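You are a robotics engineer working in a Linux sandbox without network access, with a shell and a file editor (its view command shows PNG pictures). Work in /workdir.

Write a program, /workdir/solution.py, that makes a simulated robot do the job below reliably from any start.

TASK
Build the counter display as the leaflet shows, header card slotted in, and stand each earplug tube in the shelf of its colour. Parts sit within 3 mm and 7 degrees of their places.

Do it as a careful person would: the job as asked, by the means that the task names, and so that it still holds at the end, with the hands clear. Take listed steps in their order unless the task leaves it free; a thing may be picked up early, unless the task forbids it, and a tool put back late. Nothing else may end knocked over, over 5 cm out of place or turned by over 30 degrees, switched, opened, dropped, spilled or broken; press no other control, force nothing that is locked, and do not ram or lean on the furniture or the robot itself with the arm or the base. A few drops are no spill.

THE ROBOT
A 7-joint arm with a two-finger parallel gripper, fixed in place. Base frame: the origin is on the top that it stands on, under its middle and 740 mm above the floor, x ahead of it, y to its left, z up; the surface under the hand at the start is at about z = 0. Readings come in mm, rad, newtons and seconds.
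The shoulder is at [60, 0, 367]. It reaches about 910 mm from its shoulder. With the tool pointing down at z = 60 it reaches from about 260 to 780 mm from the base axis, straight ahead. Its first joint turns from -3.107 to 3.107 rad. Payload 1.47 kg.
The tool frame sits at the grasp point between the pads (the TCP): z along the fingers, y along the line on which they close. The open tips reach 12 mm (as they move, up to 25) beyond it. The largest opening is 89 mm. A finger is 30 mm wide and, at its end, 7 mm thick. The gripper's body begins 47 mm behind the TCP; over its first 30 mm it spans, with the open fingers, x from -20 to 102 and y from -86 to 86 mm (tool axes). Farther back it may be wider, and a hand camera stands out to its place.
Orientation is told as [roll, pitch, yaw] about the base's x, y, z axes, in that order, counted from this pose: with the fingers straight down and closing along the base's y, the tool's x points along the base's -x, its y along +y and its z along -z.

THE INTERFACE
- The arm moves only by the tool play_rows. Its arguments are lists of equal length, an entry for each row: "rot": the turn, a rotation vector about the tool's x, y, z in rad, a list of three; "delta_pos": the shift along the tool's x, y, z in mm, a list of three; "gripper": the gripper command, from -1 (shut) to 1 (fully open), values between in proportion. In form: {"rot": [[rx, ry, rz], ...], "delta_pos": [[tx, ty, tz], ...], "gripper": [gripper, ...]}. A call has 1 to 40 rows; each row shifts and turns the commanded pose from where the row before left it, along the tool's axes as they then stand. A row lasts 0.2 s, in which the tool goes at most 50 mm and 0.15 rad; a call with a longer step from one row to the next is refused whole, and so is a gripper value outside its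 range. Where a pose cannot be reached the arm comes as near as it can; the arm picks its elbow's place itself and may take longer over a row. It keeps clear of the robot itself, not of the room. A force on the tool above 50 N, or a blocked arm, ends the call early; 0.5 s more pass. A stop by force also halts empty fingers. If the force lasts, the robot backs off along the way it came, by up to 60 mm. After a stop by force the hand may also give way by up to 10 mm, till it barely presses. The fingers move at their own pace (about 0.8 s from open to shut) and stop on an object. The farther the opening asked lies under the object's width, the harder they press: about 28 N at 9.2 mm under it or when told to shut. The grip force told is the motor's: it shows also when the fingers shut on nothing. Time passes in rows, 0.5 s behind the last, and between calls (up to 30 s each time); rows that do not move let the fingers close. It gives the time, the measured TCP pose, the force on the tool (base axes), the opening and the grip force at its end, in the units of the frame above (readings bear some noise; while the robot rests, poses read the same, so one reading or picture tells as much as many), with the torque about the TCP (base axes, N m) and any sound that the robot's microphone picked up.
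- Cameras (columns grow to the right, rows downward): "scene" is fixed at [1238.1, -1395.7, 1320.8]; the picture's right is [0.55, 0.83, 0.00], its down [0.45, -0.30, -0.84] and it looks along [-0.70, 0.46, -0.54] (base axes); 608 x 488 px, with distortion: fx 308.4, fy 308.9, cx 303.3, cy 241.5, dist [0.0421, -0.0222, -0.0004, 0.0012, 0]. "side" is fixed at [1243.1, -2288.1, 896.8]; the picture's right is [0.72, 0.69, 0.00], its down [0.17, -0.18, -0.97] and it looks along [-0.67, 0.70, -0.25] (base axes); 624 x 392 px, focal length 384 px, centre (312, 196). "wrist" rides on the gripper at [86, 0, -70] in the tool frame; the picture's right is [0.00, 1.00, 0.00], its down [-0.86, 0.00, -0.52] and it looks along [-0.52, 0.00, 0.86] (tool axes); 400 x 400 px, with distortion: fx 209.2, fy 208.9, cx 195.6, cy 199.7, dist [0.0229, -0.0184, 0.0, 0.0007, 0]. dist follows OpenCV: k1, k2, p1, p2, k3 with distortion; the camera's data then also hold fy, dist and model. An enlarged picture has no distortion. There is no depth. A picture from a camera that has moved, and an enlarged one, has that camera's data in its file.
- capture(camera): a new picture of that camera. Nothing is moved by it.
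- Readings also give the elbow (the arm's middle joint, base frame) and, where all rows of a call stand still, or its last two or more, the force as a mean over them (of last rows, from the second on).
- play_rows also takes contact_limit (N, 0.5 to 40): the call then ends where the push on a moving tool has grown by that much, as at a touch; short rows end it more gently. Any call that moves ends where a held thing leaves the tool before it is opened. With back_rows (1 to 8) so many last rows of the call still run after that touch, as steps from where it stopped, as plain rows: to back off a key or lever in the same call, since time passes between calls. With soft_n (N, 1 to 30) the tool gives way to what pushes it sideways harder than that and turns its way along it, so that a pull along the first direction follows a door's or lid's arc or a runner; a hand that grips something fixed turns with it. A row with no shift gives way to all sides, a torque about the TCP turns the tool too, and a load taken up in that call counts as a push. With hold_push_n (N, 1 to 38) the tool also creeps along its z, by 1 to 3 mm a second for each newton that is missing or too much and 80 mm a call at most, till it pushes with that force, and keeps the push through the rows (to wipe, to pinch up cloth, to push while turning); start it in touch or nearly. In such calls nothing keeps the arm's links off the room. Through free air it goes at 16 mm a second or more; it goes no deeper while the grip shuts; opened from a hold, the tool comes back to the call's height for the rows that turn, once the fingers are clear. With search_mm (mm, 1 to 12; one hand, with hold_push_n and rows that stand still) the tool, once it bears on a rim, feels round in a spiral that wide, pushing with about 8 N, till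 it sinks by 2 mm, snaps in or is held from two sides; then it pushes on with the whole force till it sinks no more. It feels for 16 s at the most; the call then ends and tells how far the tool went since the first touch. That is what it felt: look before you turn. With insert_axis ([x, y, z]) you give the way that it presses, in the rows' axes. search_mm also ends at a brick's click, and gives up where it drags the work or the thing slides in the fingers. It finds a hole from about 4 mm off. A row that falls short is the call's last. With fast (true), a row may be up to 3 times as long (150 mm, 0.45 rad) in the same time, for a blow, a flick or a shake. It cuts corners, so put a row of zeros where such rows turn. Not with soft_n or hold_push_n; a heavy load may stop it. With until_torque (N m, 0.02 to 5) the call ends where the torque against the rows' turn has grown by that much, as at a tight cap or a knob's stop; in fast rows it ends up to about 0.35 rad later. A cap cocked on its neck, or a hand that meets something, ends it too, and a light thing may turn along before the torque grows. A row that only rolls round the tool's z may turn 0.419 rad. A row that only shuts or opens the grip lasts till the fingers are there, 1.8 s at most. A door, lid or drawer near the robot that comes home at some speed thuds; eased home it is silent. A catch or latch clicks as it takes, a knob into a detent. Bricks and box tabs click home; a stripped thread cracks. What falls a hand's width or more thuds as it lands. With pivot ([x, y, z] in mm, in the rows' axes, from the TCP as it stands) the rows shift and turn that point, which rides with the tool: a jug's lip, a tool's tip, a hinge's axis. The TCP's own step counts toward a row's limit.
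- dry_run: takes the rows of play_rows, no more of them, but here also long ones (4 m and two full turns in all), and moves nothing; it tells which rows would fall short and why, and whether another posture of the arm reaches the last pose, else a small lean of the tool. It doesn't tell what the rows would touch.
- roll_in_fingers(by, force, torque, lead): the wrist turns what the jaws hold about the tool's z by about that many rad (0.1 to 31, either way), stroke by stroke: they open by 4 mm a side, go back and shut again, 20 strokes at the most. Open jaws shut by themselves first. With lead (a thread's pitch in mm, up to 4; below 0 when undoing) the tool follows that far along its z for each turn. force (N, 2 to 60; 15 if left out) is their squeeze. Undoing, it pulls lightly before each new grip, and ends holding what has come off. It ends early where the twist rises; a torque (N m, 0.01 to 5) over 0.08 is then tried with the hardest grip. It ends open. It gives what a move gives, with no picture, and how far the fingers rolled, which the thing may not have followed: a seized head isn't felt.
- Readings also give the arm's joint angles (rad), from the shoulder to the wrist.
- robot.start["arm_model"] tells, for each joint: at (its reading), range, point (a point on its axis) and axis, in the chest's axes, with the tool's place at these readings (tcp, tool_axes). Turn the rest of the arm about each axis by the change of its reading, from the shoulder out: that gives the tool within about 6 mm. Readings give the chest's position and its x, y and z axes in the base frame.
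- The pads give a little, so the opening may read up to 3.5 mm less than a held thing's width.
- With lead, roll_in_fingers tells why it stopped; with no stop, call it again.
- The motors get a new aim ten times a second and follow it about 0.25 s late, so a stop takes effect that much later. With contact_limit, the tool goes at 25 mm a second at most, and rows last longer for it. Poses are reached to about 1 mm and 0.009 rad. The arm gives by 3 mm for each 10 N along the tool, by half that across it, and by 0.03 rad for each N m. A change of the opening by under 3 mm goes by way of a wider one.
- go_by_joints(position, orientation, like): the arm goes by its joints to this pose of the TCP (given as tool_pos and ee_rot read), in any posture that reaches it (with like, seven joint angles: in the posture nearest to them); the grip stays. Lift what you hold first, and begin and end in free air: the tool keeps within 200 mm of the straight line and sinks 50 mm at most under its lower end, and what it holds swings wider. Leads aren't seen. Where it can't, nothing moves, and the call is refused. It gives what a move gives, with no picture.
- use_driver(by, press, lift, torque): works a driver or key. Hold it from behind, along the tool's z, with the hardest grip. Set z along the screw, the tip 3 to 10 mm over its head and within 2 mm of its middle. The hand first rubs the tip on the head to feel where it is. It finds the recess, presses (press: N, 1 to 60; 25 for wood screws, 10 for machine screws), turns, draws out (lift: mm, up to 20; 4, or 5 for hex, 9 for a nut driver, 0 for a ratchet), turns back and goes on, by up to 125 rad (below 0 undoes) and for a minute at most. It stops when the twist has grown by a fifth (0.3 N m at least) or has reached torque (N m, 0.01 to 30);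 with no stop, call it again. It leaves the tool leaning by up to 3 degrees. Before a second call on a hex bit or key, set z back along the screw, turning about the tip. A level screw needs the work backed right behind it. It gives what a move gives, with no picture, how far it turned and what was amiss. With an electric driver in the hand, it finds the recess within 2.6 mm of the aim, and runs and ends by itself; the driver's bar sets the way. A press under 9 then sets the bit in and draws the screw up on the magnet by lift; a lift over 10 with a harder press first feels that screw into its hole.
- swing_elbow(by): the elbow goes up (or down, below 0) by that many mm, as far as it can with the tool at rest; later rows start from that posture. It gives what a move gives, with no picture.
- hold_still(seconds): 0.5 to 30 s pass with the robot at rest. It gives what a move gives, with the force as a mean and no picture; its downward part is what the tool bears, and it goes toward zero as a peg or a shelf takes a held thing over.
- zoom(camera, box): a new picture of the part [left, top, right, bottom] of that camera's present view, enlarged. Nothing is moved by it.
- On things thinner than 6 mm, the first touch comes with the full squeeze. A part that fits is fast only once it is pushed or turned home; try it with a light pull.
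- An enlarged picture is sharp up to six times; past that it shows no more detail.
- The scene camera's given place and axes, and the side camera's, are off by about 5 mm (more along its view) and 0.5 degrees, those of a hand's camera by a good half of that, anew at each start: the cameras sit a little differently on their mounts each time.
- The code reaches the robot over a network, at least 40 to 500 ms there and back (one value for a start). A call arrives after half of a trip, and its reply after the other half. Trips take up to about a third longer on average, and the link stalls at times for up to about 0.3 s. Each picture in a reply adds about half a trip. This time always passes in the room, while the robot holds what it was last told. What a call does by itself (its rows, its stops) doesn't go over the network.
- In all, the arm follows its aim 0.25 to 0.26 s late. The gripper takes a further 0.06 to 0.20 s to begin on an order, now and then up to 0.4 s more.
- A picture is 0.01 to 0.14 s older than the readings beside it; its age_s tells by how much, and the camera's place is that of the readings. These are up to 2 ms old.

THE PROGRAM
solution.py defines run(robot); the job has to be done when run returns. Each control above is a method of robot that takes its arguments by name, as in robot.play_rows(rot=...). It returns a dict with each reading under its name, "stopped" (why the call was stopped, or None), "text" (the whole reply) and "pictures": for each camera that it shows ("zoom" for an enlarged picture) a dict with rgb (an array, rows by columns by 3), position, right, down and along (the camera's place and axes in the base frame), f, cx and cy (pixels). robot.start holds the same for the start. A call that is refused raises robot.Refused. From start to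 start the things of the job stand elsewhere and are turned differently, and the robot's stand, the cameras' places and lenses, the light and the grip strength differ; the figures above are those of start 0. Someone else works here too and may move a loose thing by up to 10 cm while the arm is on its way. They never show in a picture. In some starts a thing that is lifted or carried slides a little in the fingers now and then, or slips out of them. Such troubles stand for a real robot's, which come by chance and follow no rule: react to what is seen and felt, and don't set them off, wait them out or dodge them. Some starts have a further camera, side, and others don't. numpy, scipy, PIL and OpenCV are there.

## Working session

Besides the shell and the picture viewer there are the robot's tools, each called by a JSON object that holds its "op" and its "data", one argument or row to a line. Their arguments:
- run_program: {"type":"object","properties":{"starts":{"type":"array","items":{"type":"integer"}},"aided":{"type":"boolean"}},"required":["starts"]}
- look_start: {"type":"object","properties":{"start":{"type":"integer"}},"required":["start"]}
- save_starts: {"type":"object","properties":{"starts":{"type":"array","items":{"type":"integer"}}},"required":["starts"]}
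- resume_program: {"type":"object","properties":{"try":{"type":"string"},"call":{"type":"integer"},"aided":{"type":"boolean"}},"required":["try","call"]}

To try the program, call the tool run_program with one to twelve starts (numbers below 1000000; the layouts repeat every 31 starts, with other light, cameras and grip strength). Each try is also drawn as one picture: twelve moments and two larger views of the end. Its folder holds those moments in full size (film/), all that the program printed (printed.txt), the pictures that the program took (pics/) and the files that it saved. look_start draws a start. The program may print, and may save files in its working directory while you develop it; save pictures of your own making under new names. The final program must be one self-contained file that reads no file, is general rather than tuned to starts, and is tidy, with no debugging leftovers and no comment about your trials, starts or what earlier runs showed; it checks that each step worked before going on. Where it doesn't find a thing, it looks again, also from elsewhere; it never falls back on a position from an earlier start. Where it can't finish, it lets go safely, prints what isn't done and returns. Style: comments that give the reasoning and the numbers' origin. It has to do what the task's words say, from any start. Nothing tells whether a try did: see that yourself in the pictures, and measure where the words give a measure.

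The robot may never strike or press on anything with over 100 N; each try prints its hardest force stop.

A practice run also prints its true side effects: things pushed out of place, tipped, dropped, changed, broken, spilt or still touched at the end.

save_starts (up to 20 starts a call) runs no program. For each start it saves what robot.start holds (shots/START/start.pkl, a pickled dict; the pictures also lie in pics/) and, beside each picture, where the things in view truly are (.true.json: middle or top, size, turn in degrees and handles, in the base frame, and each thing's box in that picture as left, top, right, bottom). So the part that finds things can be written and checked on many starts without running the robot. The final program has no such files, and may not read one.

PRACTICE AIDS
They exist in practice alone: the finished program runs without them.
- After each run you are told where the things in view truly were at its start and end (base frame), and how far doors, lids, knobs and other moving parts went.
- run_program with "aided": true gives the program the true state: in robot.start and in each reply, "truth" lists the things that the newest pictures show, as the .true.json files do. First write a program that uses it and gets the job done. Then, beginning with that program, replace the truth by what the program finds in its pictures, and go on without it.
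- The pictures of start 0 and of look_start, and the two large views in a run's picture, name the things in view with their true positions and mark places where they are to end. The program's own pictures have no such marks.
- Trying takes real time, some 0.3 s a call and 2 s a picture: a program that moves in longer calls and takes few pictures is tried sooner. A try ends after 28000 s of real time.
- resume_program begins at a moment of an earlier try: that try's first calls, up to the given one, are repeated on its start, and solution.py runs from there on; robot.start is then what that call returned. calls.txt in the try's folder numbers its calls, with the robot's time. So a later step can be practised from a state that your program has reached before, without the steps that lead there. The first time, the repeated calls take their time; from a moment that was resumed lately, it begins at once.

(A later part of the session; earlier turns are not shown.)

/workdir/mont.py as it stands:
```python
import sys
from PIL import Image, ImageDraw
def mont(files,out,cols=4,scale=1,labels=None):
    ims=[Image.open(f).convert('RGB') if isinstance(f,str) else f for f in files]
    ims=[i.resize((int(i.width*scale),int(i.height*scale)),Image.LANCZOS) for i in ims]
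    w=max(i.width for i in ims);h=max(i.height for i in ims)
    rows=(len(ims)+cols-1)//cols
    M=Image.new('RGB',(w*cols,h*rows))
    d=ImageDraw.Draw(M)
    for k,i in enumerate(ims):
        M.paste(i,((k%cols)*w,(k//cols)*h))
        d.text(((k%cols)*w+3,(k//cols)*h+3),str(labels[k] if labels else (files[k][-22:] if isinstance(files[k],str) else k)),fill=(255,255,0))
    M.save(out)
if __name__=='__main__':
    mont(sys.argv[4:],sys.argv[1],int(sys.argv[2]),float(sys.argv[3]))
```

```bash
cd /workdir && cat src/d_vision.py src/e_parts.py
```

```text
# ---------------------------------------------------------------------------
# Pictures.  Only the wrist camera is used: it can go close, and its mounting
# error can be measured, since it stays the same however the hand is turned.
# ---------------------------------------------------------------------------
def ramp(value, middle, width):
    return np.clip(0.5 + (value - middle) / width, 0, 1)


class Lens:
    """What all pictures share: the camera's pose on the tool and the colour cast."""

    def __init__(self, data, tool):
        axes = Rotation.from_matrix(np.array([data["right"], data["down"], data["along"]]).T).as_matrix()
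        self.nominal = inv(tool) @ pose(data["position"], axes)
        self.mount, self.cast = self.nominal, np.zeros(2)

    def balance(self, pictures):
        """The table is grey and fills much of the view: its colour is the cast."""
        chroma = np.concatenate([p.chroma[p.light > 4] for p in pictures])
        for reach in (0.25, 0.12, 0.08, 0.08):
            self.cast = np.median(chroma[np.abs(chroma - self.cast).max(1) < reach], 0)
        for picture in pictures:
            picture.maps.clear()


class Picture:
    def __init__(self, data, lens, tool, opening):
        self.lens, self.tool, self.f = lens, tool, data["f"]
        self.centre = np.array([data["cx"], data["cy"]]) - 0.5  # counted from the first pixel's middle
        self.rgb = cv2.GaussianBlur(data["rgb"].astype(np.float32), (0, 0), 0.6)
        logs = np.log(self.rgb + 5)  # the offset keeps the grain of black things from counting as colour
        self.chroma, self.light = logs[..., [0, 2]] - logs[..., 1:2], np.log(self.rgb.mean(2) + 5)
        self.maps = {}
        self.hand = finger_boxes(opening).at(tool)

    @property
    def camera(self):
        return self.tool @ self.lens.mount

    def project(self, points):
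        """Pixels and depths."""
        p = apply(inv(self.camera), points)
        return self.centre + self.f * p[..., :2] / np.maximum(p[..., 2:], 1.0), p[..., 2]

    def feature(self, name):
        """A map that runs from 0 to 1 with how much a pixel looks like the named material.

        The limits lie midway between the materials' colours in log(R/G) and log(B/G)."""
        if name.startswith("lit ") and name not in self.maps:
            self.maps[name] = self.feature(name[4:]) * np.maximum(self.rgb.max(2) / 60, 0.6)
        if name not in self.maps:
            r, b = np.moveaxis(self.chroma - self.lens.cast.astype(np.float32), 2, 0)
            self.maps[name] = {
                "red": lambda: ramp(np.minimum(r - 0.5, r + 0.6 * b - 0.38), 0, 0.2),
                "green": lambda: ramp(np.minimum.reduce([-r - 0.5 * b - 0.58, -r - 0.2, 0.1 - b]), 0, 0.16),
                "blue": lambda: ramp(np.minimum.reduce([b - r - 0.28, b - 0.08, 0.04 - r]), 0, 0.2),
                "wood": lambda: ramp(np.minimum.reduce([r - b - 0.25, r - 0.05, 0.25 - r - 0.6 * b]), 0, 0.16),
                "warm": lambda: (self.rgb[..., 0] - self.rgb[..., 2]) / 60,
                "cold": lambda: (self.rgb[..., 2] - self.rgb[..., 0]) / 60,
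                "brown": lambda: r / 0.12,
                "light": lambda: self.light / 0.35,
                "dark": lambda: -self.light / 0.35,
            }[name]().astype(np.float32)
        return self.maps[name]

    @staticmethod
    def read(image, pixels, outside=np.nan):
        """The image's values at any pixels."""
        places = np.moveaxis(pixels[..., ::-1], -1, 0)
        if image.ndim == 3:
            return np.stack([Picture.read(image[..., c], pixels, outside) for c in range(image.shape[2])], -1)
        return ndimage.map_coordinates(image, places, order=1, cval=outside, prefilter=False)

    def depths(self, boxes):
        """The depth, for each pixel, of the nearest of the boxes and the hand itself."""
        boxes, size = boxes + self.hand, np.array(self.light.shape[::-1])
        nearest = np.full(self.light.shape, 1e4, np.float32)
        nearest[int(max(0, self.centre[1] + 0.64 * self.f)):] = 0  # the camera's own housing
        for T, half, corners in zip(boxes.poses, boxes.halves, boxes.corners()):
            pixels, depth = self.project(corners)
            low, high = (np.clip(edge, 0, size).astype(int) for edge in (pixels.min(0), pixels.max(0) + 2))
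            if depth.max() < 1 or (high <= low).any():
                continue
            view = (inv(T) @ self.camera).astype(np.float32)
            u, v = (((np.arange(low[i], high[i]) - self.centre[i]) / self.f).astype(np.float32) for i in (0, 1))
            enter, leave = 0, np.inf
            for row, reach in zip(view, half.astype(np.float32)):
                slope = 1 / (u * row[0] + v[:, None] * row[1] + row[2] + 1e-9)
                one, other = (-reach - row[3]) * slope, (reach - row[3]) * slope
                enter, leave = np.maximum(enter, np.minimum(one, other)), np.minimum(leave, np.maximum(one, other))
            window = nearest[low[1]:high[1], low[0]:high[0]]
            np.minimum(window, np.where(enter < leave, enter, np.inf), out=window)
        return ndimage.minimum_filter(nearest, 5)  # a little wider, for blur and small errors

    def outline(self, corners, spacing):
        """Points along the outline of a convex solid, and the outward directions in the picture."""
        pixels, depth = self.project(corners)
        if depth.min() < 15:
            return np.zeros((0, 3)), np.zeros((0, 2))
        ring = cv2.convexHull(pixels.astype(np.float32), returnPoints=False)[:, 0]
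        ring = np.append(ring, ring[0])
        run = np.append(0, np.cumsum(np.linalg.norm(np.diff(pixels[ring], axis=0), axis=1)))
        marks = np.arange(0.5, run[-1], max(2.0, spacing * self.f / depth.mean()))
        edge = np.searchsorted(run, marks) - 1
        share = ((marks - run[edge]) / (run[edge + 1] - run[edge]))[:, None]
        a, b = ring[edge], ring[edge + 1]
        return corners[a] + share * (corners[b] - corners[a]), unit(pixels[b] - pixels[a])[:, ::-1] * [1, -1]

    def edges(self, feature, pixels, outward, reach):
        """How far outward, within `reach` pixels, the feature ends; NaN where it doesn't."""
        offsets = np.arange(-np.ceil(reach) - 4, np.ceil(reach) + 5)
        line = pixels[:, None] + offsets[:, None] * outward[:, None]
        value, rgb = np.nan_to_num(self.read(self.feature(feature), line), nan=-99), self.read(self.rgb, line, 0)
        fall = np.where(value[:, 6:-2] > -99, value[:, 2:-6] - value[:, 6:-2], 0)
        steep = np.linalg.norm(rgb[:, 2:] - rgb[:, :-2], axis=2)
        near = 1 - 0.4 * (offsets[4:-4] / (reach + 1)) ** 2
        best = (np.clip(fall, 0, 1) * near * steep[:, 3:-3] ** 0.3).argmax(1)
        # A colour limit is crossed off the true edge; the steepest change of the raw colour is not.
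        around = best[:, None] + np.arange(1, 6)
        weight = np.take_along_axis(steep, around, 1) ** 3 + 1e-9
        found = (weight * offsets[around + 1]).sum(1) / weight.sum(1)
        return np.where(fall[np.arange(len(best)), best] > 0.4, found, np.nan)


Fit = collections.namedtuple("Fit", "pose share found sought")


def fit(pictures, shapes, guess, leeway, reaches=(6, 3, 1.5), hiding=NOTHING, lens_leeway=None, spacing=2.0,
        about=None):
    """Moves a thing so that its outlines lie on the edges in the pictures.

    shapes: (feature, corners of a convex solid in the thing's frame).
    leeway: how far the thing may be from the guess, along and about its own axes or those of `about`.
    reaches: how far (mm) edges are sought, round by round.  With lens_leeway the camera's
    mounting error is fitted too.  Tells the pose and how much of the outline was found."""
    if about is not None:
        local = inv(about) @ guess
        result = fit(pictures, [(f, apply(local, c)) for f, c in shapes], about, leeway, reaches, hiding, None, spacing)
        return result._replace(pose=result.pose @ local)
    lens, T = pictures[0].lens, guess.copy()
    stiffness = 1 / np.append(leeway, [1e-6] * 6 if lens_leeway is None else lens_leeway) ** 2
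    covers = [picture.depths(hiding) for picture in pictures]
    for reach in reaches:
        rows, misses, noises, sought = [], [], [], 0
        for picture, cover in zip(pictures, covers):
            for feature, corners in shapes:
                points, outward = picture.outline(apply(T, corners), spacing)
                pixels, depth = picture.project(points)
                seen = picture.read(cover, pixels, 0) > depth - 4
                if not seen.any():
                    continue
                points, outward, pixels, depth = points[seen], outward[seen], pixels[seen], depth[seen]
                scale = depth / picture.f
                found = picture.edges(feature, pixels, outward, max(2.0, reach / scale.mean()))
                # An edge point spans a plane with the camera; the outline's point has to lie in it.
                plane = np.column_stack([outward, -((outward * (pixels - picture.centre)).sum(1) + found) / picture.f])
                plane, local = unit(plane), apply(inv(picture.camera), points)
                own = plane @ picture.camera[:3, :3].T @ guess[:3, :3]
                lever = (points - T[:3, 3]) @ guess[:3, :3]
                good = np.isfinite(found)
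                rows.append(np.hstack([own, np.cross(lever, own), -plane, -np.cross(local, plane)])[good])
                misses.append((plane * local).sum(1)[good])
                noises.append(np.hypot(0.5 * scale, 0.15)[good])
                sought += len(points)
        if sum(map(len, misses)) < 8:
            return Fit(guess, 0.0, 0, sought)
        rows, misses, noises = (np.concatenate(x) for x in (rows, misses, noises))
        moved, error = inv(guess) @ T, np.eye(4) if lens_leeway is None else inv(lens.nominal) @ lens.mount
        so_far = np.concatenate([moved[:3, 3], turn_of(moved), error[:3, 3], turn_of(error)])
        step = np.zeros(12)
        for slack in np.linspace(reach / 2, reach / 10, 6):
            # Neighbouring points err alike, so eight of them count as one.
            weight = 1 / (8 * noises ** 2) / (1 + ((misses + rows @ step) / np.hypot(slack, noises)) ** 2) ** 2
            step = -np.linalg.solve(rows.T * weight @ rows + np.diag(stiffness),
                                    rows.T @ (weight * misses) + stiffness * so_far)
        T = guess @ pose(moved[:3, 3] + step[:3], turn(step[3:6]) @ moved[:3, :3])
        if lens_leeway is not None:
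            lens.mount = lens.mount @ pose(step[6:9], turn(step[9:]))
    found = np.sum(np.abs(misses + rows @ step) < 2 * noises + 0.3)
    return Fit(T, found / sought, found, sought)


# ---------------------------------------------------------------------------
# The parts.  Sizes are measured from close-up pictures of them.  The board's frame has
# its origin on the table under the plinth's middle, x to the right and y to the leaflet.
# ---------------------------------------------------------------------------
COLOURS = ("red", "green", "blue")
BOARD_TOP, PLINTH_TOP, SLOT_FLOOR = 11.0, 27.0, 16.0
SLOT_X = 75.0                                     # of the plinth's, the shelves' and the card's slots
STEPS = ((-46.0, 24.0), (-8.0, 49.0), (30.0, 74.0))  # a side's tabs (y) and the steps under them (z)
FORK_Y, FORK_FLOOR, NOTCH_TOP = 57.0, 100.0, 22.0
HOLES_X, HOLE_DEPTH = (-40.0, 0.0, 40.0), 12.0
SHELF_HALF = np.array([90.0, 17.0, 7.5])
TUBE_RADIUS, TUBE_HALF, TUBE_SEAM = 9.0, 23.5, 10.5
SIDE_HOLDERS_X, CARD_HOLDER = (-170.0, -250.0), (-210.0, 112.0)


def block(*span):
    return Boxes.of(span).corners()[0]


def prism(outline, low, high):
    return np.array([(x, y, z) for x, y in outline for z in (low, high)])


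def circle(radius, count=24):
    angles = np.arange(count) * 2 * np.pi / count
    return radius * np.column_stack([np.cos(angles), np.sin(angles)])


BOARD = (-340, 340, -140, 140, 0, BOARD_TOP)
RACKS = ((110.5, 321, -126.4, -94, BOARD_TOP, 21.6), (-299.7, -131.2, -126.4, -94, BOARD_TOP, 21.6))
HOLDERS = tuple((x - 12, x + 12, -73, 73, BOARD_TOP, 21) for x in SIDE_HOLDERS_X) + (
    (-260, -158, 102, 123, BOARD_TOP, 23),)
PLINTH = (-95, 95, -80, 80, BOARD_TOP, PLINTH_TOP)
BOARD_BOXES = Boxes.of(BOARD, *RACKS, *HOLDERS, PLINTH, (-105, 105, -90, 90, BOARD_TOP, 19))
BOARD_SHAPES = [("warm", block(*BOARD[:4], BOARD_TOP - 0.1, BOARD_TOP))] + [("cold", block(*r)) for r in RACKS]
PLINTH_SHAPES = [("brown", block(*PLINTH))] + [
    ("dark", block(x - 3.7, x + 3.7, -66.3, 66.3, PLINTH_TOP - 0.6, PLINTH_TOP - 0.5)) for x in (-SLOT_X, SLOT_X)]
ROBOT_BOXES = Boxes.of((-150, 139, -134, 217, 0, 104), (8, 112, -52, 52, 104, 430))  # its plate and column
TABLE = Boxes.of((-1500, 1500, -1500, 1500, -100, 0))
WALL = Boxes.of((-900, 900, 390, 490, 0, 1200))

# The leaflet's frame: origin where its sheet, leaning back by 30 degrees, would meet the table.
SHEET = pose(axes=turn(EX * np.pi / 3))
LEAFLET_BOXES = Boxes.of((-211, 211, 4, 306, -8, 0)).at(SHEET) + Boxes.of((-211, 211, 5, 197, 0, 6))
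DRAWINGS = [apply(SHEET, prism(outline, -0.1, 0)) for outline in (
    ((60, 17), (141, 17), (141, 86), (60, 86)),                            # the display from above
    ((-137, 37), (-93, 17), (-64, 39), (-68, 77), (-114, 93), (-121, 68)),  # the finished display
    ((-197, 220), (-140, 197), (-105, 224), (-162, 249)))]                 # the plinth
STEP_DRAWINGS = apply(SHEET, block(-205, 205, 100, 280, -0.1, 0))
DRAWN_ROWS = (31.5, 48.0, 64.5)  # of the three shelves in the view from above, front to back


class Thing:
    """A loose part: its pose is None while it isn't known."""
    width, boxes = 0.0, NOTHING
    rests = (0.0,)  # turns about its x in which a search for it begins

    def __init__(self, colour=None, T=None):
        self.colour, self.pose, self.placed = colour, T, False

    def __str__(self):
        return f"{self.colour or ''} {type(self).__name__.lower()}".strip()


class Side(Thing):
    """Origin in the middle of its foot, x across its thickness, y towards the post."""
    width = 5.0
    boxes = Boxes.of(*[(-2.5, 2.5, y - 19, 65, 0, z) for y, z in STEPS],
                     *[(-2.5, 2.5, y - 8, y + 8, z, z + 14) for y, z in STEPS], (-2.5, 2.5, 49, 65, 74, 130))


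class Card(Thing):
    """Origin in the middle of its foot, the print facing -y."""
    width = 3.0
    boxes = Boxes.of((-95, 95, -1.5, 1.5, 12, 80), (-50, 50, -1.5, 1.5, 0, 12))


class Shelf(Thing):
    """Origin in its middle, x along it, the holes facing +z."""
    width = 2 * SHELF_HALF[1]
    boxes = Boxes([np.eye(4)], [SHELF_HALF])
    corners = prism([corner * (SHELF_HALF[:2] - 3) + corner * np.abs(arc) for corner in SIGNS[:4, 1:]
                     for arc in circle(3, 12)[:4]], -SHELF_HALF[2], SHELF_HALF[2])
    inside = np.array(list(itertools.product(np.linspace(-86, 86, 9), (-13, 0, 13), [SHELF_HALF[2] - 1])))
    sway = np.array([np.inf, 90, 90])

    def shapes(self, T):
        """Only faces that look upward are lit well enough to show their colour."""
        lit = np.where(np.abs(T[2, 1:3]) > 0.25, np.sign(T[2, 1:3]), 0)
        outer = np.abs(self.corners[:, 1:]) > SHELF_HALF[1:] - 0.5
        shapes = [("lit " + self.colour, self.corners[(outer & (np.sign(self.corners[:, 1:]) == lit)).any(1)])]
        if lit[1] > 0:
            shapes += [("dark", prism(circle(9.8) + (x, 0), 7.0, 7.1)) for x in HOLES_X]
        return shapes

    @staticmethod
    def guesses(T):
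        """A coloured strip may be its top, level or rolled, or one of its other faces."""
        rolls = ((0, 7.5), (0.45, 9), (-0.45, 9), (np.pi, 7.5), (np.pi / 2, 17))
        return [shifted(T, (7 - under) * EZ) @ pose(axes=turn(EX * roll)) for roll, under in rolls]


class Tube(Thing):
    """Origin in the middle of its body, z towards the cap with its ring."""
    width = 2 * TUBE_RADIUS
    boxes = Boxes.of((-8.5, 8.5, -8.5, 8.5, -TUBE_HALF, TUBE_HALF), (-4, 4, -4, 4, TUBE_HALF, TUBE_HALF + 7))
    corners = np.vstack([prism(circle(TUBE_RADIUS), 0.7 - TUBE_HALF, TUBE_HALF - 1.5),
                         prism(circle(TUBE_RADIUS - 1), -TUBE_HALF, TUBE_HALF)])
    inside = np.vstack([prism(circle(6.5, 4), -20, 20), prism(circle(6.5, 4), -7, 7), prism([(0, 0)], -14, 14)])
    sway = np.array([20, 20, np.inf])
    rests = (0.0, 0.0, 0.9, np.pi / 2)

    def shapes(self, T):
        return [(self.colour, self.corners)]

    @staticmethod
    def guesses(T):
        return [T if T[2, 2] > 0 else T @ pose(axes=turn(EX * np.pi))]
```

```bash
cd /workdir && cat src/f_find.py det.py dev.py ds.py
```

```text
# ---------------------------------------------------------------------------
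# Finding things in sets of pictures
# ---------------------------------------------------------------------------
SLIDING = (20, 20, 0.1, 1e-4, 1e-4, 0.1)  # the leeway of a thing that lies flat
FREE = (5, 5, 5, 0.3, 0.3, 0.3)


def grid(*axes):
    return np.stack(np.meshgrid(*axes, indexing="ij"), -1)


def level(x, y, yaw, z=0.0):
    return pose((x, y, z), turn(EZ * yaw))


def seen_values(pictures, covers, images, points):
    """Each picture's value at the points, 0 where they are hidden or out of view."""
    values = []
    for picture, cover, image in zip(pictures, covers, images):
        pixels, depth = picture.project(points)
        column, row = (np.clip(pixels[..., i] + 0.5, 0, cover.shape[1 - i] - 1).astype(int) for i in (0, 1))
        seen = (np.abs(pixels[..., 0] - column) < 1) & (np.abs(pixels[..., 1] - row) < 1) & (depth > 15)
        seen &= cover[row, column] > depth - 3
        values.append(image[row, column] * (seen if image.ndim == 2 else seen[..., None]))
    return values


def agreement(values):
    """From -1 to 1: how well the pictures that have a say agree; a lone one counts for little."""
    return sum(values) / (sum(np.abs(v) for v in values) + 1.2)


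def find_board(pictures):
    """Slides the board's plan, wood with grey racks on it, over a map of where wood is seen."""
    cell, span = 6.0, np.arange(-1020, 1021, 6.0)
    points = grid(span, span, [BOARD_TOP])[:, :, 0]
    images = [(2 * p.feature("wood") - 1) * (1 - sum(p.feature(c) for c in COLOURS)) for p in pictures]
    wood = agreement(seen_values(pictures, [p.depths(ROBOT_BOXES) for p in pictures], images, points))
    window, best = grid(*[np.arange(-70, 71) * cell] * 2, [BOARD_TOP - 1])[:, :, 0], (0.0, None)
    for yaw in np.radians(np.arange(-180, 180, 4)):
        local = window @ turn(EZ * yaw)
        edge = Boxes.of(BOARD).distance(local)[..., 0]
        plan = np.where(edge < 0, 1.0, np.where(edge < 30, -2.0, 0.0))
        plan[(Boxes.of(*RACKS).distance(local + 5 * EZ) < 0).any(-1)] = -4.0
        match = cv2.filter2D(wood, -1, plan / np.abs(plan).sum(), borderType=cv2.BORDER_CONSTANT)
        if match.max() > best[0]:
            best = match.max(), level(*points.reshape(-1, 3)[match.argmax(), :2], yaw)
    if best[0] < 0.15:
        return None
    board = fit(pictures, BOARD_SHAPES, best[1], SLIDING, (25, 15, 8, 5), ROBOT_BOXES, spacing=6)
    return board.pose if board.share > 0.2 else None


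def find_leaflet(pictures, board, hiding):
    """Seeks the leaflet behind the board by its three darkest drawings."""
    inner = np.vstack([d.mean(0) + share * (d[::2] - d.mean(0)) for d in DRAWINGS for share in (0.3, 0.75)])
    outer = np.vstack([d.mean(0) + 1.35 * (d[::2] - d.mean(0)) for d in DRAWINGS])
    guesses = np.array([board @ level(*g) for g in grid(
        np.arange(-180, 181, 9), np.arange(130, 281, 7), np.arange(-0.24, 0.25, 0.08)).reshape(-1, 3)])
    front = [p for p in pictures if apply(inv(board @ level(0, 175, 0) @ SHEET), p.camera[:3, 3])[2] > 120]
    covers = [p.depths(hiding) for p in front]
    images = [np.clip(4 * (p.light - ndimage.maximum_filter(p.light, 45)) + 1.6, -1, 1) for p in front]

    def paper(points):
        return agreement(seen_values(front, covers, images, placed(guesses, points))).mean(1)

    if not front:
        return None
    guess = guesses[(paper(outer) - paper(inner)).argmax()]
    leaflet = fit(front, [("dark", d) for d in DRAWINGS], guess, SLIDING, (12, 8, 4, 3), hiding, spacing=4)
    return leaflet.pose if leaflet.share > 0.4 else None


def read_order(pictures, leaflet, hiding):
    """The shelves' colours from front to back, as the leaflet's view from above shows them."""
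    rows = apply(leaflet @ SHEET, grid(np.arange(68, 135, 4.0), DRAWN_ROWS, [0.0])[:, :, 0])
    images = [np.stack([p.feature(c) for c in COLOURS], -1) for p in pictures]
    counts = sum(seen_values(pictures, [p.depths(hiding) for p in pictures], images, rows)).sum(0)
    order = [COLOURS[i] for i in counts.argmax(1)]
    return order if len(set(order)) == 3 and (counts.max(1) > 0.6 * counts.sum(1) + 2).all() else None


def placed(poses, points):
    """The points under each of the poses."""
    return points @ poses[:, :3, :3].transpose(0, 2, 1) + poses[:, None, :3, 3]


class ColourSearch:
    """Finds shelves and tubes as the places that show their colour from every direction."""

    def __init__(self, pictures, hiding, space):
        self.pictures, self.hiding = pictures, hiding
        self.covers = [p.depths(hiding) for p in pictures]
        self.votes = []
        for picture in pictures:
            colours = np.stack([picture.feature(c) for c in COLOURS], -1)
            # A pixel of another part's colour has no say: that part may stand in front.
            self.votes.append(np.where(colours > 0.5, 1, np.where(colours.max(2, keepdims=True) > 0.5, 0, -1)).astype(np.int8))
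        self.space = space[self.score(space).max(1) > 0.2]
        self.random = np.random.default_rng(0)

    def score(self, points, channel=slice(None)):
        return agreement(seen_values(self.pictures, self.covers, [v[..., channel] for v in self.votes], points))

    def explain(self, corners, channel=slice(None)):
        """Colour inside this solid's outline is accounted for and points to nothing else."""
        for picture, vote in zip(self.pictures, self.votes):
            pixels, depth = picture.project(corners)
            if depth.min() > 15:
                mask = np.zeros(vote.shape[:2], np.uint8)
                cv2.fillConvexPoly(mask, cv2.convexHull(pixels.round().astype(np.int32)), 1)
                mask = cv2.dilate(mask, np.ones((5, 5))) > 0
                vote[mask, channel] = np.minimum(vote[mask, channel], 0)

    def find(self, thing):
        """The best pose for the thing, or None: a random search, then a fit to the edges."""
        channel, count = COLOURS.index(thing.colour), 3000
        for _ in range(4):
            seeds = self.space[self.score(self.space, channel) > 0.3]
            if len(seeds) < 3:
                return None
            poses = np.tile(np.eye(4), (count, 1, 1))
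            poses[:, :3, :3] = (turn(np.outer(self.random.uniform(0, 2 * np.pi, count), EZ))
                                @ turn(np.outer(self.random.choice(thing.rests, count), EX)))
            poses[:, :3, 3] = self.random.choice(seeds, count)
            for spread in (8, 6, 5, 4, 3, 2, 1.5, 1, 0):
                points = placed(poses, thing.inside)
                scores = np.where(points[..., 2] > 0, self.score(points, channel), -1).mean(1)
                poses = np.repeat(poses[np.argsort(-scores)[:int(5 + 5 * spread)]], 16, 0)
                noise = self.random.normal(0, 0.6 * spread, (len(poses), 6))
                noise[::16] = 0
                poses[:, :3, :3] = poses[:, :3, :3] @ turn(noise[:, 3:] / thing.sway)
                poses[:, :3, 3] += noise[:, :3]
            if scores.max() < 0.25:
                return None
            fits = [fit(self.pictures, thing.shapes(T), T, FREE, (8, 6, 4, 3, 2), self.hiding)
                    for T in thing.guesses(poses[0])]
            # The first guess is the usual one; another has to fit clearly better.
            best = max(fits, key=lambda f: (2 * f.found - f.sought) * (1.2 if f is fits[0] else 1))
            corners = apply(best.pose, thing.corners)
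            # What is real fits its outline and rests on something.
            if best.share > 0.5 and corners[:, 2].min() > -6 and (self.hiding + TABLE).distance(corners).min() < 7:
                self.explain(corners, channel)
                return best.pose
            self.explain(apply(poses[0], thing.corners), channel)
        return None


import sys;sys.path.insert(0,'/workdir')
from dev import *
out={}
import dev;dev.DBG=len(sys.argv)>1
for s in [int(a) for a in sys.argv[1:]] or STARTS:
    P,TR,B,lens=pics(s);t=time.time()
    b=find_board(P[:3])
    b=fit(P,BOARD_SHAPES+PLINTH_SHAPES,b,[20,20,.5,.0005,.0005,.1],(10,5,3,2),ROBOT_BOXES,[4,4,6,.008,.008,.008],4).pose
    hid=ROBOT_BOXES+(BOARD_BOXES+Side.boxes.at(level(-170,0,0,11))+Side.boxes.at(level(-250,0,0,11))+Card.boxes.at(level(-210,112,0,11))).at(b)
    L=find_leaflet(P,b,hid);t2=time.time()
    hid=hid+LEAFLET_BOXES.at(L)
    sp=apply(b,grid(np.arange(-450,520,7.),np.arange(-330,290,7.),np.arange(6,130,8.)).reshape(-1,3))
    cs=ColourSearch(P[:-4],hid,sp)
    for d in DRAWINGS[:2]+[STEP_DRAWINGS]: cs.explain(apply(L,d))
    cs.explain(apply(b@level(-210,112,0,11),Card.boxes.corners().reshape(-1,3)),2)
    o=[];found=[]
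    for th in [Shelf(c) for c in COLOURS]+[Tube(c) for c in COLOURS for i in range(4)]:
        T=cs.find(th)
        if T is None: o.append('-');continue
        tt=min([t for t in TR if t['name'].endswith(type(th).__name__.lower())],key=lambda t:np.linalg.norm(t['centre']-T[:3,3]))
        e=apply(T,[0,0,3.5*isinstance(th,Tube)])-tt['centre'];tilt=np.degrees(np.arccos(T[2,2]))
        o.append(f"{np.hypot(*e[:2]):.1f}/{e[2]:.0f}/{tilt-tt['tilt']:.0f}");th.pose=T;found.append(th)
    print(s,' '.join(o),round(time.time()-t2,1))
    out[s]=(lens.mount,b,L,[(type(t).__name__,t.colour,t.pose) for t in found])
pickle.dump(out,open('/tmp/det.pkl','wb'))
import glob,pickle,numpy as np,sys,time
from PIL import Image
from mont import mont
from ds import *
for _f in sorted(glob.glob('/workdir/src/[a-s]_*.py')): exec(compile(open(_f).read(),_f,'exec'))
np.set_printoptions(precision=2,suppress=True,linewidth=170)
def toolof(r): return pose(r["tool_pos"], Rotation.from_euler("xyz", r["ee_rot"]).as_matrix() @ TOOL_DOWN)
def pics(s):
    LOG,TR,B,st=load(s);lens=Lens(st['pictures']['wrist'],toolof(st))
    P=[Picture(l[2],lens,toolof(l[1]),l[1]['opening']) for l in LOG]
    for p,l in zip(P,LOG): p.tag=l[0];p.raw=l[2]['rgb']
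    lens.balance(P[:3])
    return P,TR,B,lens
def classes(p):
    o=np.repeat(p.rgb.mean(2,keepdims=True),3,2)*0.6
    for n,c in (('wood',(200,160,60)),('red',(255,0,0)),('green',(0,255,0)),('blue',(40,80,255))):
        m=p.feature(n)[...,None];o=o*(1-m)+m*np.array(c)
    return o
def draw(p,shapes=(),T=np.eye(4),s=2,gain=1.4,img=None,col=(255,255,255),cover=None):
    im=np.clip((p.rgb if img is None else img)*gain,0,255).astype(np.uint8)
    if cover is not None: im[p.depths(cover)<300]//=2
    im=cv2.resize(im,None,fx=s,fy=s,interpolation=cv2.INTER_CUBIC)
    for f,c in shapes:
        pts,n=p.outline(apply(T,c),1.0)
        for u in (p.project(pts)[0]+.5)*s-.5:
            u=np.round(u).astype(int)
            if (u>=0).all() and (u<400*s).all(): im[u[1],u[0]]=col
    return Image.fromarray(im)

def bc(*s): return Boxes.of(s).corners()[0]
def dims(sets,feature,span,reach=1.5):
    """sets: list of (pictures,T,hiding); refine the six faces of a box"""
    span=np.array(span,float)
    for it,rc in enumerate((reach*2,reach,reach)):
        A=[];b=[]
        for P,T,hid in sets:
            for p in P:
                if not hasattr(p,'cov'): p.cov=p.depths(hid)
                pts,out=p.outline(apply(T,bc(*span)),1.0)
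                if not len(pts): continue
                px,d=p.project(pts);ok=p.read(p.cov,px,0)>d-4
                if not ok.any(): continue
                pts,out,px,d=pts[ok],out[ok],px[ok],d[ok]
                f=p.edges(feature,px,out,max(2,rc*p.f/d.mean()))
                pl=unit(np.column_stack([out,-((out*(px-p.centre)).sum(1)+f)/p.f]));loc=apply(inv(p.camera),pts)
                own=pl@p.camera[:3,:3].T@T[:3,:3];l=apply(inv(T),pts)
                J=np.stack([own[:,k//2]*(np.abs(l[:,k//2]-span[k])<1e-4) for k in range(6)],1)
                g=np.isfinite(f);w=1/np.hypot(.5*d/p.f,.15)
                A.append((J*w[:,None])[g]);b.append(((pl*loc).sum(1)*w)[g])
        A=np.concatenate(A);b=np.concatenate(b);x=np.zeros(6)
        for _ in range(8):
            w=1/(1+((b+A@x)/1.5)**2)**2
            x=-np.linalg.solve(A.T*w@A+np.eye(6)*3,A.T@(w*b))
        span+=x
    return span,np.median(np.abs(b+A@x)),len(b)
def orth(p,T,O,U,V,ur,vr,s=4,grid=10,gain=1.3):
    import ortho as o
    C=inv(T)@p.camera
    return o.ortho(dict(position=C[:3,3],right=C[:3,0],down=C[:3,1],along=C[:3,2],f=p.f,cx=p.centre[0]+.5,cy=p.centre[1]+.5,rgb=p.raw),O,U,V,ur,vr,s,grid,gain)
import pickle,numpy as np,glob
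STARTS=[31,32,34,36,37,38,42,45,51,58,59,60]
def load(s): return pickle.load(open(f'/workdir/runs/009_start{s}/log.pkl','rb'))
```

```bash
cd /workdir && cat src/t1.py src/t2.py src/t3.py src/t4.py; cat tab.py; ls runs | tr '\n' ' '; nproc; free -g
```

```text
import pickle
LOG=[]
def truth(r,name): return [t for t in r['truth'] if t['name']==name]
def run(robot):
    a=Arm(robot);pi=np.pi
    h=truth(robot.start,'header card')[0];yaw=np.radians(h['yaw'])
    B=pose([0,0,0],turn(EZ*yaw));B[:3,3]=np.r_[h['centre'][:2],0]-B[:3,:3]@[-210,112,0]
    def G(p,hd,tilt=0): return B@pose(p,tool_axes(hd,tilt))
    def rep(tag):
        T=inv(B)@a.tool
        print(tag,T[:3,3].round(1),a.reply['stopped'],'F',a.force,'M',a.reply['moment'],'op',a.opening,a.reply['finger_force'],'q',a.joints.round(1),a.reply['t'],a.reply.get('sound',''))
    def pic(tag,box=None):
        r=robot.zoom(camera='wrist',box=box) if box else robot.capture(camera='wrist')
        LOG.append((tag,dict(a.reply,pictures=None),list(r['pictures'].values())[0],r.get('truth')))
        return r
    def travel(T):
        q,ok=a.kinematics.inverse([a.aim,T]);q0=q[0].copy()
        q0[6]+=2*pi*np.round((a.joints[6]-q0[6])/2/pi)
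        F=a.kinematics.forward(np.linspace(q0,q[1],8))[0]
        a.move(*F[1:-1],T);rep('travel')
    def fetch(p,hd,w,to,hd2,up=200):
        a.grip=2*w/89-1
        travel(G([p[0],p[1],up],hd));a.settle(G(np.add(p,[0,0,50]),hd));pic('pre')
        a.move(G(p,hd),step=15,rest=1);a.open_to(0);rep('grip')
        a.move(G(np.add(p,[0,0,20]),hd),step=5);rep('lift')
        a.move(G([p[0],p[1],up],hd),rest=2);pic('hand');pic('handz',[70,0,330,260])
        travel(G([to[0],to[1],up],hd2));a.settle(G(np.add(to,[0,0,36]),hd2));rep('hover');r=pic('hover')
        a.move(G(np.add(to,[0,0,-8]),hd2),step=4,contact_limit=6);rep('down')
        print(a.reply['text'][-200:] if a.reply['stopped'] else '')
        a.play([],rest=2);rep('still')
        a.open_to(w);rep('open')
        a.move(G([to[0],to[1],up],hd2),rest=2);r=pic('after')
        print([(t['name'][-5:],apply(inv(B),t['centre']).round().tolist(),t['yaw'],t['tilt']) for t in r['truth'] if np.abs(apply(inv(B),t['centre'])[:2]).max()<90])
    a.move(shifted(a.aim,[0,0,380-a.aim[2,3]]))
    fetch([-170,17,92],-pi/2,18,[75,17,96],-pi/2,230)
    fetch([-250,17,92],-pi/2,18,[-75,17,96],-pi/2,230)
    fetch([225,30,38],pi,48,[0,-46,66],pi)
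    fetch([225,100,38],pi,48,[0,-8,91],pi,220)
    fetch([225,-40,38],pi,48,[0,30,116],pi,220)
    fetch([-210,112,91],0,18,[0,57,173],0,260)
    fetch([269,-160,50],0,30,[40,-46,92],0,230)
    travel(G([0,-150,200],-pi/2,-0.2));a.play([],rest=3);pic('end');pic('endz',[80,40,320,280])
    pickle.dump(LOG,open('log.pkl','wb'))
import pickle
LOG=[]
def truth(r,name): return [t for t in r['truth'] if t['name']==name]
def run(robot):
    a=Arm(robot);pi=np.pi
    hc=truth(robot.start,'header card');h=(hc or truth(robot.start,'display plinth'))[0];yaw=np.radians(h['yaw'])
    B=pose([0,0,0],turn(EZ*yaw));B[:3,3]=np.r_[h['centre'][:2],0]-B[:3,:3]@([-210,112,0] if hc else [0,0,0])
    if abs(yaw+pi/4)<.01:B[:3,3]=[424.26,-28.28,0]
    op=robot.play_rows
    def pr(**k):
        r=op(**k)
        if (r['stopped'] and 'as was asked' not in r['stopped']) or 'sound' in r['text']:print('!!',r['t'],r['stopped'],r['opening'],r['text'][-150:])
        return r
    class W:
        start=robot.start;play_rows=staticmethod(pr)
    a.robot=W
    def G(p,hd,tilt=0): return B@pose(p,tool_axes(hd,tilt))
    def rep(tag):
        T=inv(B)@a.tool
        print(tag,T[:3,3].round(1),a.reply['stopped'],'F',a.force,'M',a.reply['moment'],'op',a.opening,a.reply['finger_force'],'q',a.joints.round(1),a.reply['t'],a.reply.get('sound',''))
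    def pic(tag,box=None):
        r=robot.zoom(camera='wrist',box=box) if box else robot.capture(camera='wrist')
        LOG.append((tag,dict(a.reply,pictures=None),list(r['pictures'].values())[0],r.get('truth')))
        if tag in('hand','hover'):
            t=min(r['truth'],key=lambda t:np.linalg.norm(t['centre']-a.tool[:3,3]))
            print('##',tag,t['name'],apply(inv(a.tool),t['centre']).round(),t['yaw'],t['tilt'])
        return r
    def travel(T):
        q,ok=a.kinematics.inverse([a.aim,T]);q0=q[0].copy()
        q0[6]+=2*pi*np.round((a.joints[6]-q0[6])/2/pi)
        F=a.kinematics.forward(np.linspace(q0,q[1],8))[0]
        a.move(*F[1:-1],T);rep('travel')
    def fetch(p,hd,w,to,hd2,up=200):
        a.grip=2*w/89-1
        travel(G([p[0],p[1],up],hd));a.settle(G(np.add(p,[0,0,50]),hd))
        a.move(G(p,hd),step=15,rest=1);a.open_to(0);rep('grip')
        a.move(G(np.add(p,[0,0,20]),hd),step=5);rep('lift')
        a.move(G([p[0],p[1],up],hd),rest=2);pic('hand');
        travel(G([to[0],to[1],up],hd2));a.settle(G(np.add(to,[0,0,36]),hd2));rep('hover');r=pic('hover')
        a.move(G(np.add(to,[0,0,-8]),hd2),step=4,contact_limit=6);rep('down')
        
        a.play([],rest=2);rep('still')
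        a.open_to(w);rep('open')
        a.move(G([to[0],to[1],up],hd2),rest=2)
        #,apply(inv(B),t['centre']).round().tolist(),t['yaw'],t['tilt']) for t in r['truth'] if np.abs(apply(inv(B),t['centre'])[:2]).max()<90])
    a.move(shifted(a.aim,[0,0,380-a.aim[2,3]]))
    fetch([-170,17,92],-pi/2,18,[75,17,96],-pi/2,230)
    fetch([-250,17,92],-pi/2,18,[-75,17,96],-pi/2,230)
    fetch([225,30,38],pi,48,[0,-46,66],pi)
    fetch([225,100,38],pi,48,[0,-8,91],pi,220)
    fetch([225,-40,38],pi,48,[0,30,116],pi,220)
    fetch([-210,112,91],0,18,[0,57,173],0,260)
    travel(G([0,-150,200],-pi/2,-0.2));a.play([],rest=3);pic('endz',[80,40,320,280])
    pickle.dump(LOG,open('log.pkl','wb'))
import pickle
def run(robot):
    a=Arm(robot);pi=np.pi;K=a.kinematics;LOG=[];TR={}
    def note(r):
        for t in r.get('truth',[]): TR[(t['name'],tuple(np.round(np.array(t['centre'])/4)))]=t
    def pic(tag,box=[0,0,400,400]):
        a.play([],rest=2)
        r=robot.zoom(camera='wrist',box=box);note(r)
        LOG.append((tag,dict(a.reply,pictures=None),r['pictures']['zoom']))
    note(robot.start)
    def go(T):
        q,ok=K.inverse([T]);a.jump(T,q[0])
    a.move(shifted(a.aim,[0,0,400-a.aim[2,3]]))
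    for b in (0.7,0,-0.7):
        go(pose([60+330*np.cos(b),330*np.sin(b),400],tool_axes(b,0.5)));pic('find')
    hc=[t for t in TR.values() if t['name']=='header card'];h=(hc or [t for t in TR.values() if t['name']=='display plinth'])[0];yaw=np.radians(h['yaw'])
    B=pose([0,0,0],turn(EZ*yaw));B[:3,3]=np.r_[h['centre'][:2],0]-B[:3,:3]@([-210,112,0] if hc else [0,0,0])
    M=inv(pose(robot.start['tool_pos'],Rotation.from_euler('xyz',robot.start['ee_rot']).as_matrix()@TOOL_DOWN))
    w=robot.start['pictures']['wrist'];M=M@pose(w['position'],np.array([w['right'],w['down'],w['along']]).T)
    def view(c,t,heads=None):
        c=apply(B,c);t=apply(B,t);best=None
        for back in range(0,300,30):
            cc=c-back*unit(c*[1,1,0])
            Ts=[];off=[]
            for hd in (np.arange(16)*pi/8 if heads is None else np.array(heads)+yaw):
                for tl in np.arange(-0.3,1.01,0.13):
                    R=tool_axes(hd,tl);T=pose(cc-R@M[:3,3],R);v=unit(apply(inv(T@M),t))
                    Ts.append(T);off.append(np.arccos(v@unit(np.array([0,-0.25,1]))))
            q,ok=K.inverse(Ts);off=np.array(off)
            cost=np.where(ok&(np.abs(q[:,6])<2.95)&(off<0.35)&(q[:,3]>0.5),off*3+0.15*np.abs(q-a.joints).sum(1),99)
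            if cost.min()<99:
                try: a.jump(Ts[cost.argmin()],q[cost.argmin()]);return True
                except Failed as e: print(e)
        return False
    for x,y in ((330,-170),(330,70),(140,70),(140,-170),(-60,-170),(-60,70),(-260,70),(-220,-60)):
        if view([x,y,390],[x*.95,y*.5-20,0]): pic('survey')
    for hd in (-pi/2,0,pi/2,pi):
        c=np.array([20+90*np.cos(hd),-50+70*np.sin(hd),300])
        if view(c,[20,-60,20],[hd-.3,hd,hd+.3]): pic('cal',[60,10,340,290])
    pickle.dump((LOG,list(TR.values()),B,robot.start),open('log.pkl','wb'))
def run(robot):
    a=Arm(robot);pi=np.pi;B=pose([420,280,0]);np.set_printoptions(precision=1,suppress=True)
    def G(p,hd,tilt=0): return B@pose(p,tool_axes(hd,tilt))
    def go(T): a.jump(T,a.kinematics.inverse([T])[0][0])
    def rep(tag,to,t0,full=False):
        x=a.reply['text'].split('\n');x=[l for l in x if l.split(':')[0] not in('t','tool_pos','ee_rot','force','moment','opening','finger_force','joint angles','elbow','chest position','chest axes','mean force') and 'joints allow' not in l]
        print(' ',tag,(inv(B)@a.tool)[:3,3]-to,(turn_of(inv(H)@a.tool)*1000).round(),'F',a.force,'dt',round(a.reply['t']-t0,1),[l[:260 if full else 50] for l in x],[k for k in a.reply if k not in robot.start])
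    def fetch(p,hd,w,to,hd2,dep,off,mode,up=230):
        nonlocal H
        a.grip=2*w/89-1;a.play([])
        go(G([p[0],p[1],up],hd));go(G(np.add(p,[0,0,40]),hd))
        if mode=='S0':
            r=robot.dry_run(rot=[[0,0,0]]*2,delta_pos=[[0,0,40],[900,0,0]],gripper=[1,1]);print({k:v for k,v in r.items() if k!='pictures'})
        a.move(G(p,hd),step=15,rest=1);a.open_to(0)
        a.move(G([p[0],p[1],up],hd));go(G([to[0],to[1],up],hd2));o=np.add(to,[*off,0])
        H=G(o+[0,0,dep+8],hd2);go(H);print(mode,off);t0=a.reply['t']
        if mode[0]=='S':
            a.move(G(o+[0,0,-5],hd2),step=2,contact_limit=12,soft_n=2);rep('soft',to,t0)
        elif mode=='H':
            a.move(G(o+[0,0,-5],hd2),step=2,contact_limit=4);rep('touch',to,t0)
            a.play([a.aim]*20,hold_push_n=10,soft_n=2);rep('hold',to,t0,1)
        else:
            a.move(G(o+[0,0,-5],hd2),step=2,contact_limit=4);rep('touch',to,t0)
        if a.tool[2,3]-to[2]>2:
            a.play([a.aim]*3,hold_push_n=10,search_mm=4);rep('search',to,t0,1)
        a.play([],rest=2);rep('still',to,t0)
        a.open_to(w);a.move(G([to[0],to[1],up],hd2))
    H=None
    a.move(shifted(a.aim,[0,0,380-a.aim[2,3]]))
    fetch([-170,17,92],-pi/2,18,[75,17,97],-pi/2,11,(.9,.9),'S0')
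    fetch([-250,17,92],-pi/2,18,[-75,17,97],-pi/2,11,(2,1.5),'F')
    fetch([225,30,38],pi,48,[0,-46,67],pi,14,(1.5,1.5),'S')
    fetch([225,100,38],pi,48,[0,-8,92],pi,14,(2.5,2),'F')
    fetch([225,-40,38],pi,48,[0,30,117],pi,14,(1.5,1.5),'H')
    fetch([-210,112,91],0,18,[0,57,174],0,30,(1,1),'S',270)
    fetch([269,-160,50],0,30,[-40,-46,93],0,12,(.9,.9),'S',270)
    fetch([350,-195,50],0,30,[0,-46,93],0,12,(2,2),'F',270)
    fetch([-75,-149,50],0,30,[40,-46,93],0,12,(1.2,-1.2),'H',270)
import json,pickle,glob,numpy as np
import sys
for i in range(int(sys.argv[1]),31):
    th={}
    for f in glob.glob(f'shots/{i}/pics/*.true.json'):
        for t in json.load(open(f))['things']:
            th[(t['name'],tuple(t['centre']))]=t
    s=pickle.load(open(f'shots/{i}/start.pkl','rb'))
    hs=[t for t in th.values() if t['name'] in('display plinth','display board','header card')]
    if not hs: print(i,'none');continue
    h=hs[0]
    a=np.radians(h['yaw']);R=np.array([[np.cos(a),np.sin(a)],[-np.sin(a),np.cos(a)]])
    c=np.array(h['centre'][:2])-R.T@([-210,112] if h['name']=='header card' else [0,0])
    L=lambda p:(R@(np.array(p[:2])-c)).round().astype(int).tolist()
    print(i,'board',c.round(),h['yaw'],'robot@',L([0,0]),'tool',s['tool_pos'],s['ee_rot'][2],'f',round(s['pictures']['wrist']['f']),s['pictures']['wrist']['rgb'].shape[:2])
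    o={}
    for t in th.values():
        o.setdefault(t['name'],[]).append(f"{L(t['centre'])+[int(t['centre'][2])]}"+(f"y{int((t['yaw']-h['yaw']+180)%360-180)}" if 'yaw' in t and (t['name']!='earplug tube' or t['tilt']) else '')+(f"T{t['tilt']}" if t.get('tilt') else '')+f"r{int(np.hypot(*t['centre'][:2]))}")
    for k in ['display shelf','earplug tube']: print('  ',k[-5:],len(o[k]),' '.join(o[k]).replace(', ',','))
    print('  ',' '.join(k[-6:]+':'+' '.join(x.split('r')[0] for x in v) for k,v in o.items() if k not in['display shelf','earplug tube']).replace(', ',','))
003_start3 004_start12 005_start3 006_start3 007_start23 008_start15 008_start35 008_start4 008_start43 008_start46 008_start54 008_start66 008_start74 009_start31 009_start32 009_start34 009_start36 009_start37 009_start38 009_start42 009_start45 009_start51 009_start58 009_start59 009_start60 010_start23 2
               total        used        free      shared  buff/cache   available
Mem:               3           0           3           0           0           3
Swap:              0           0           0
```

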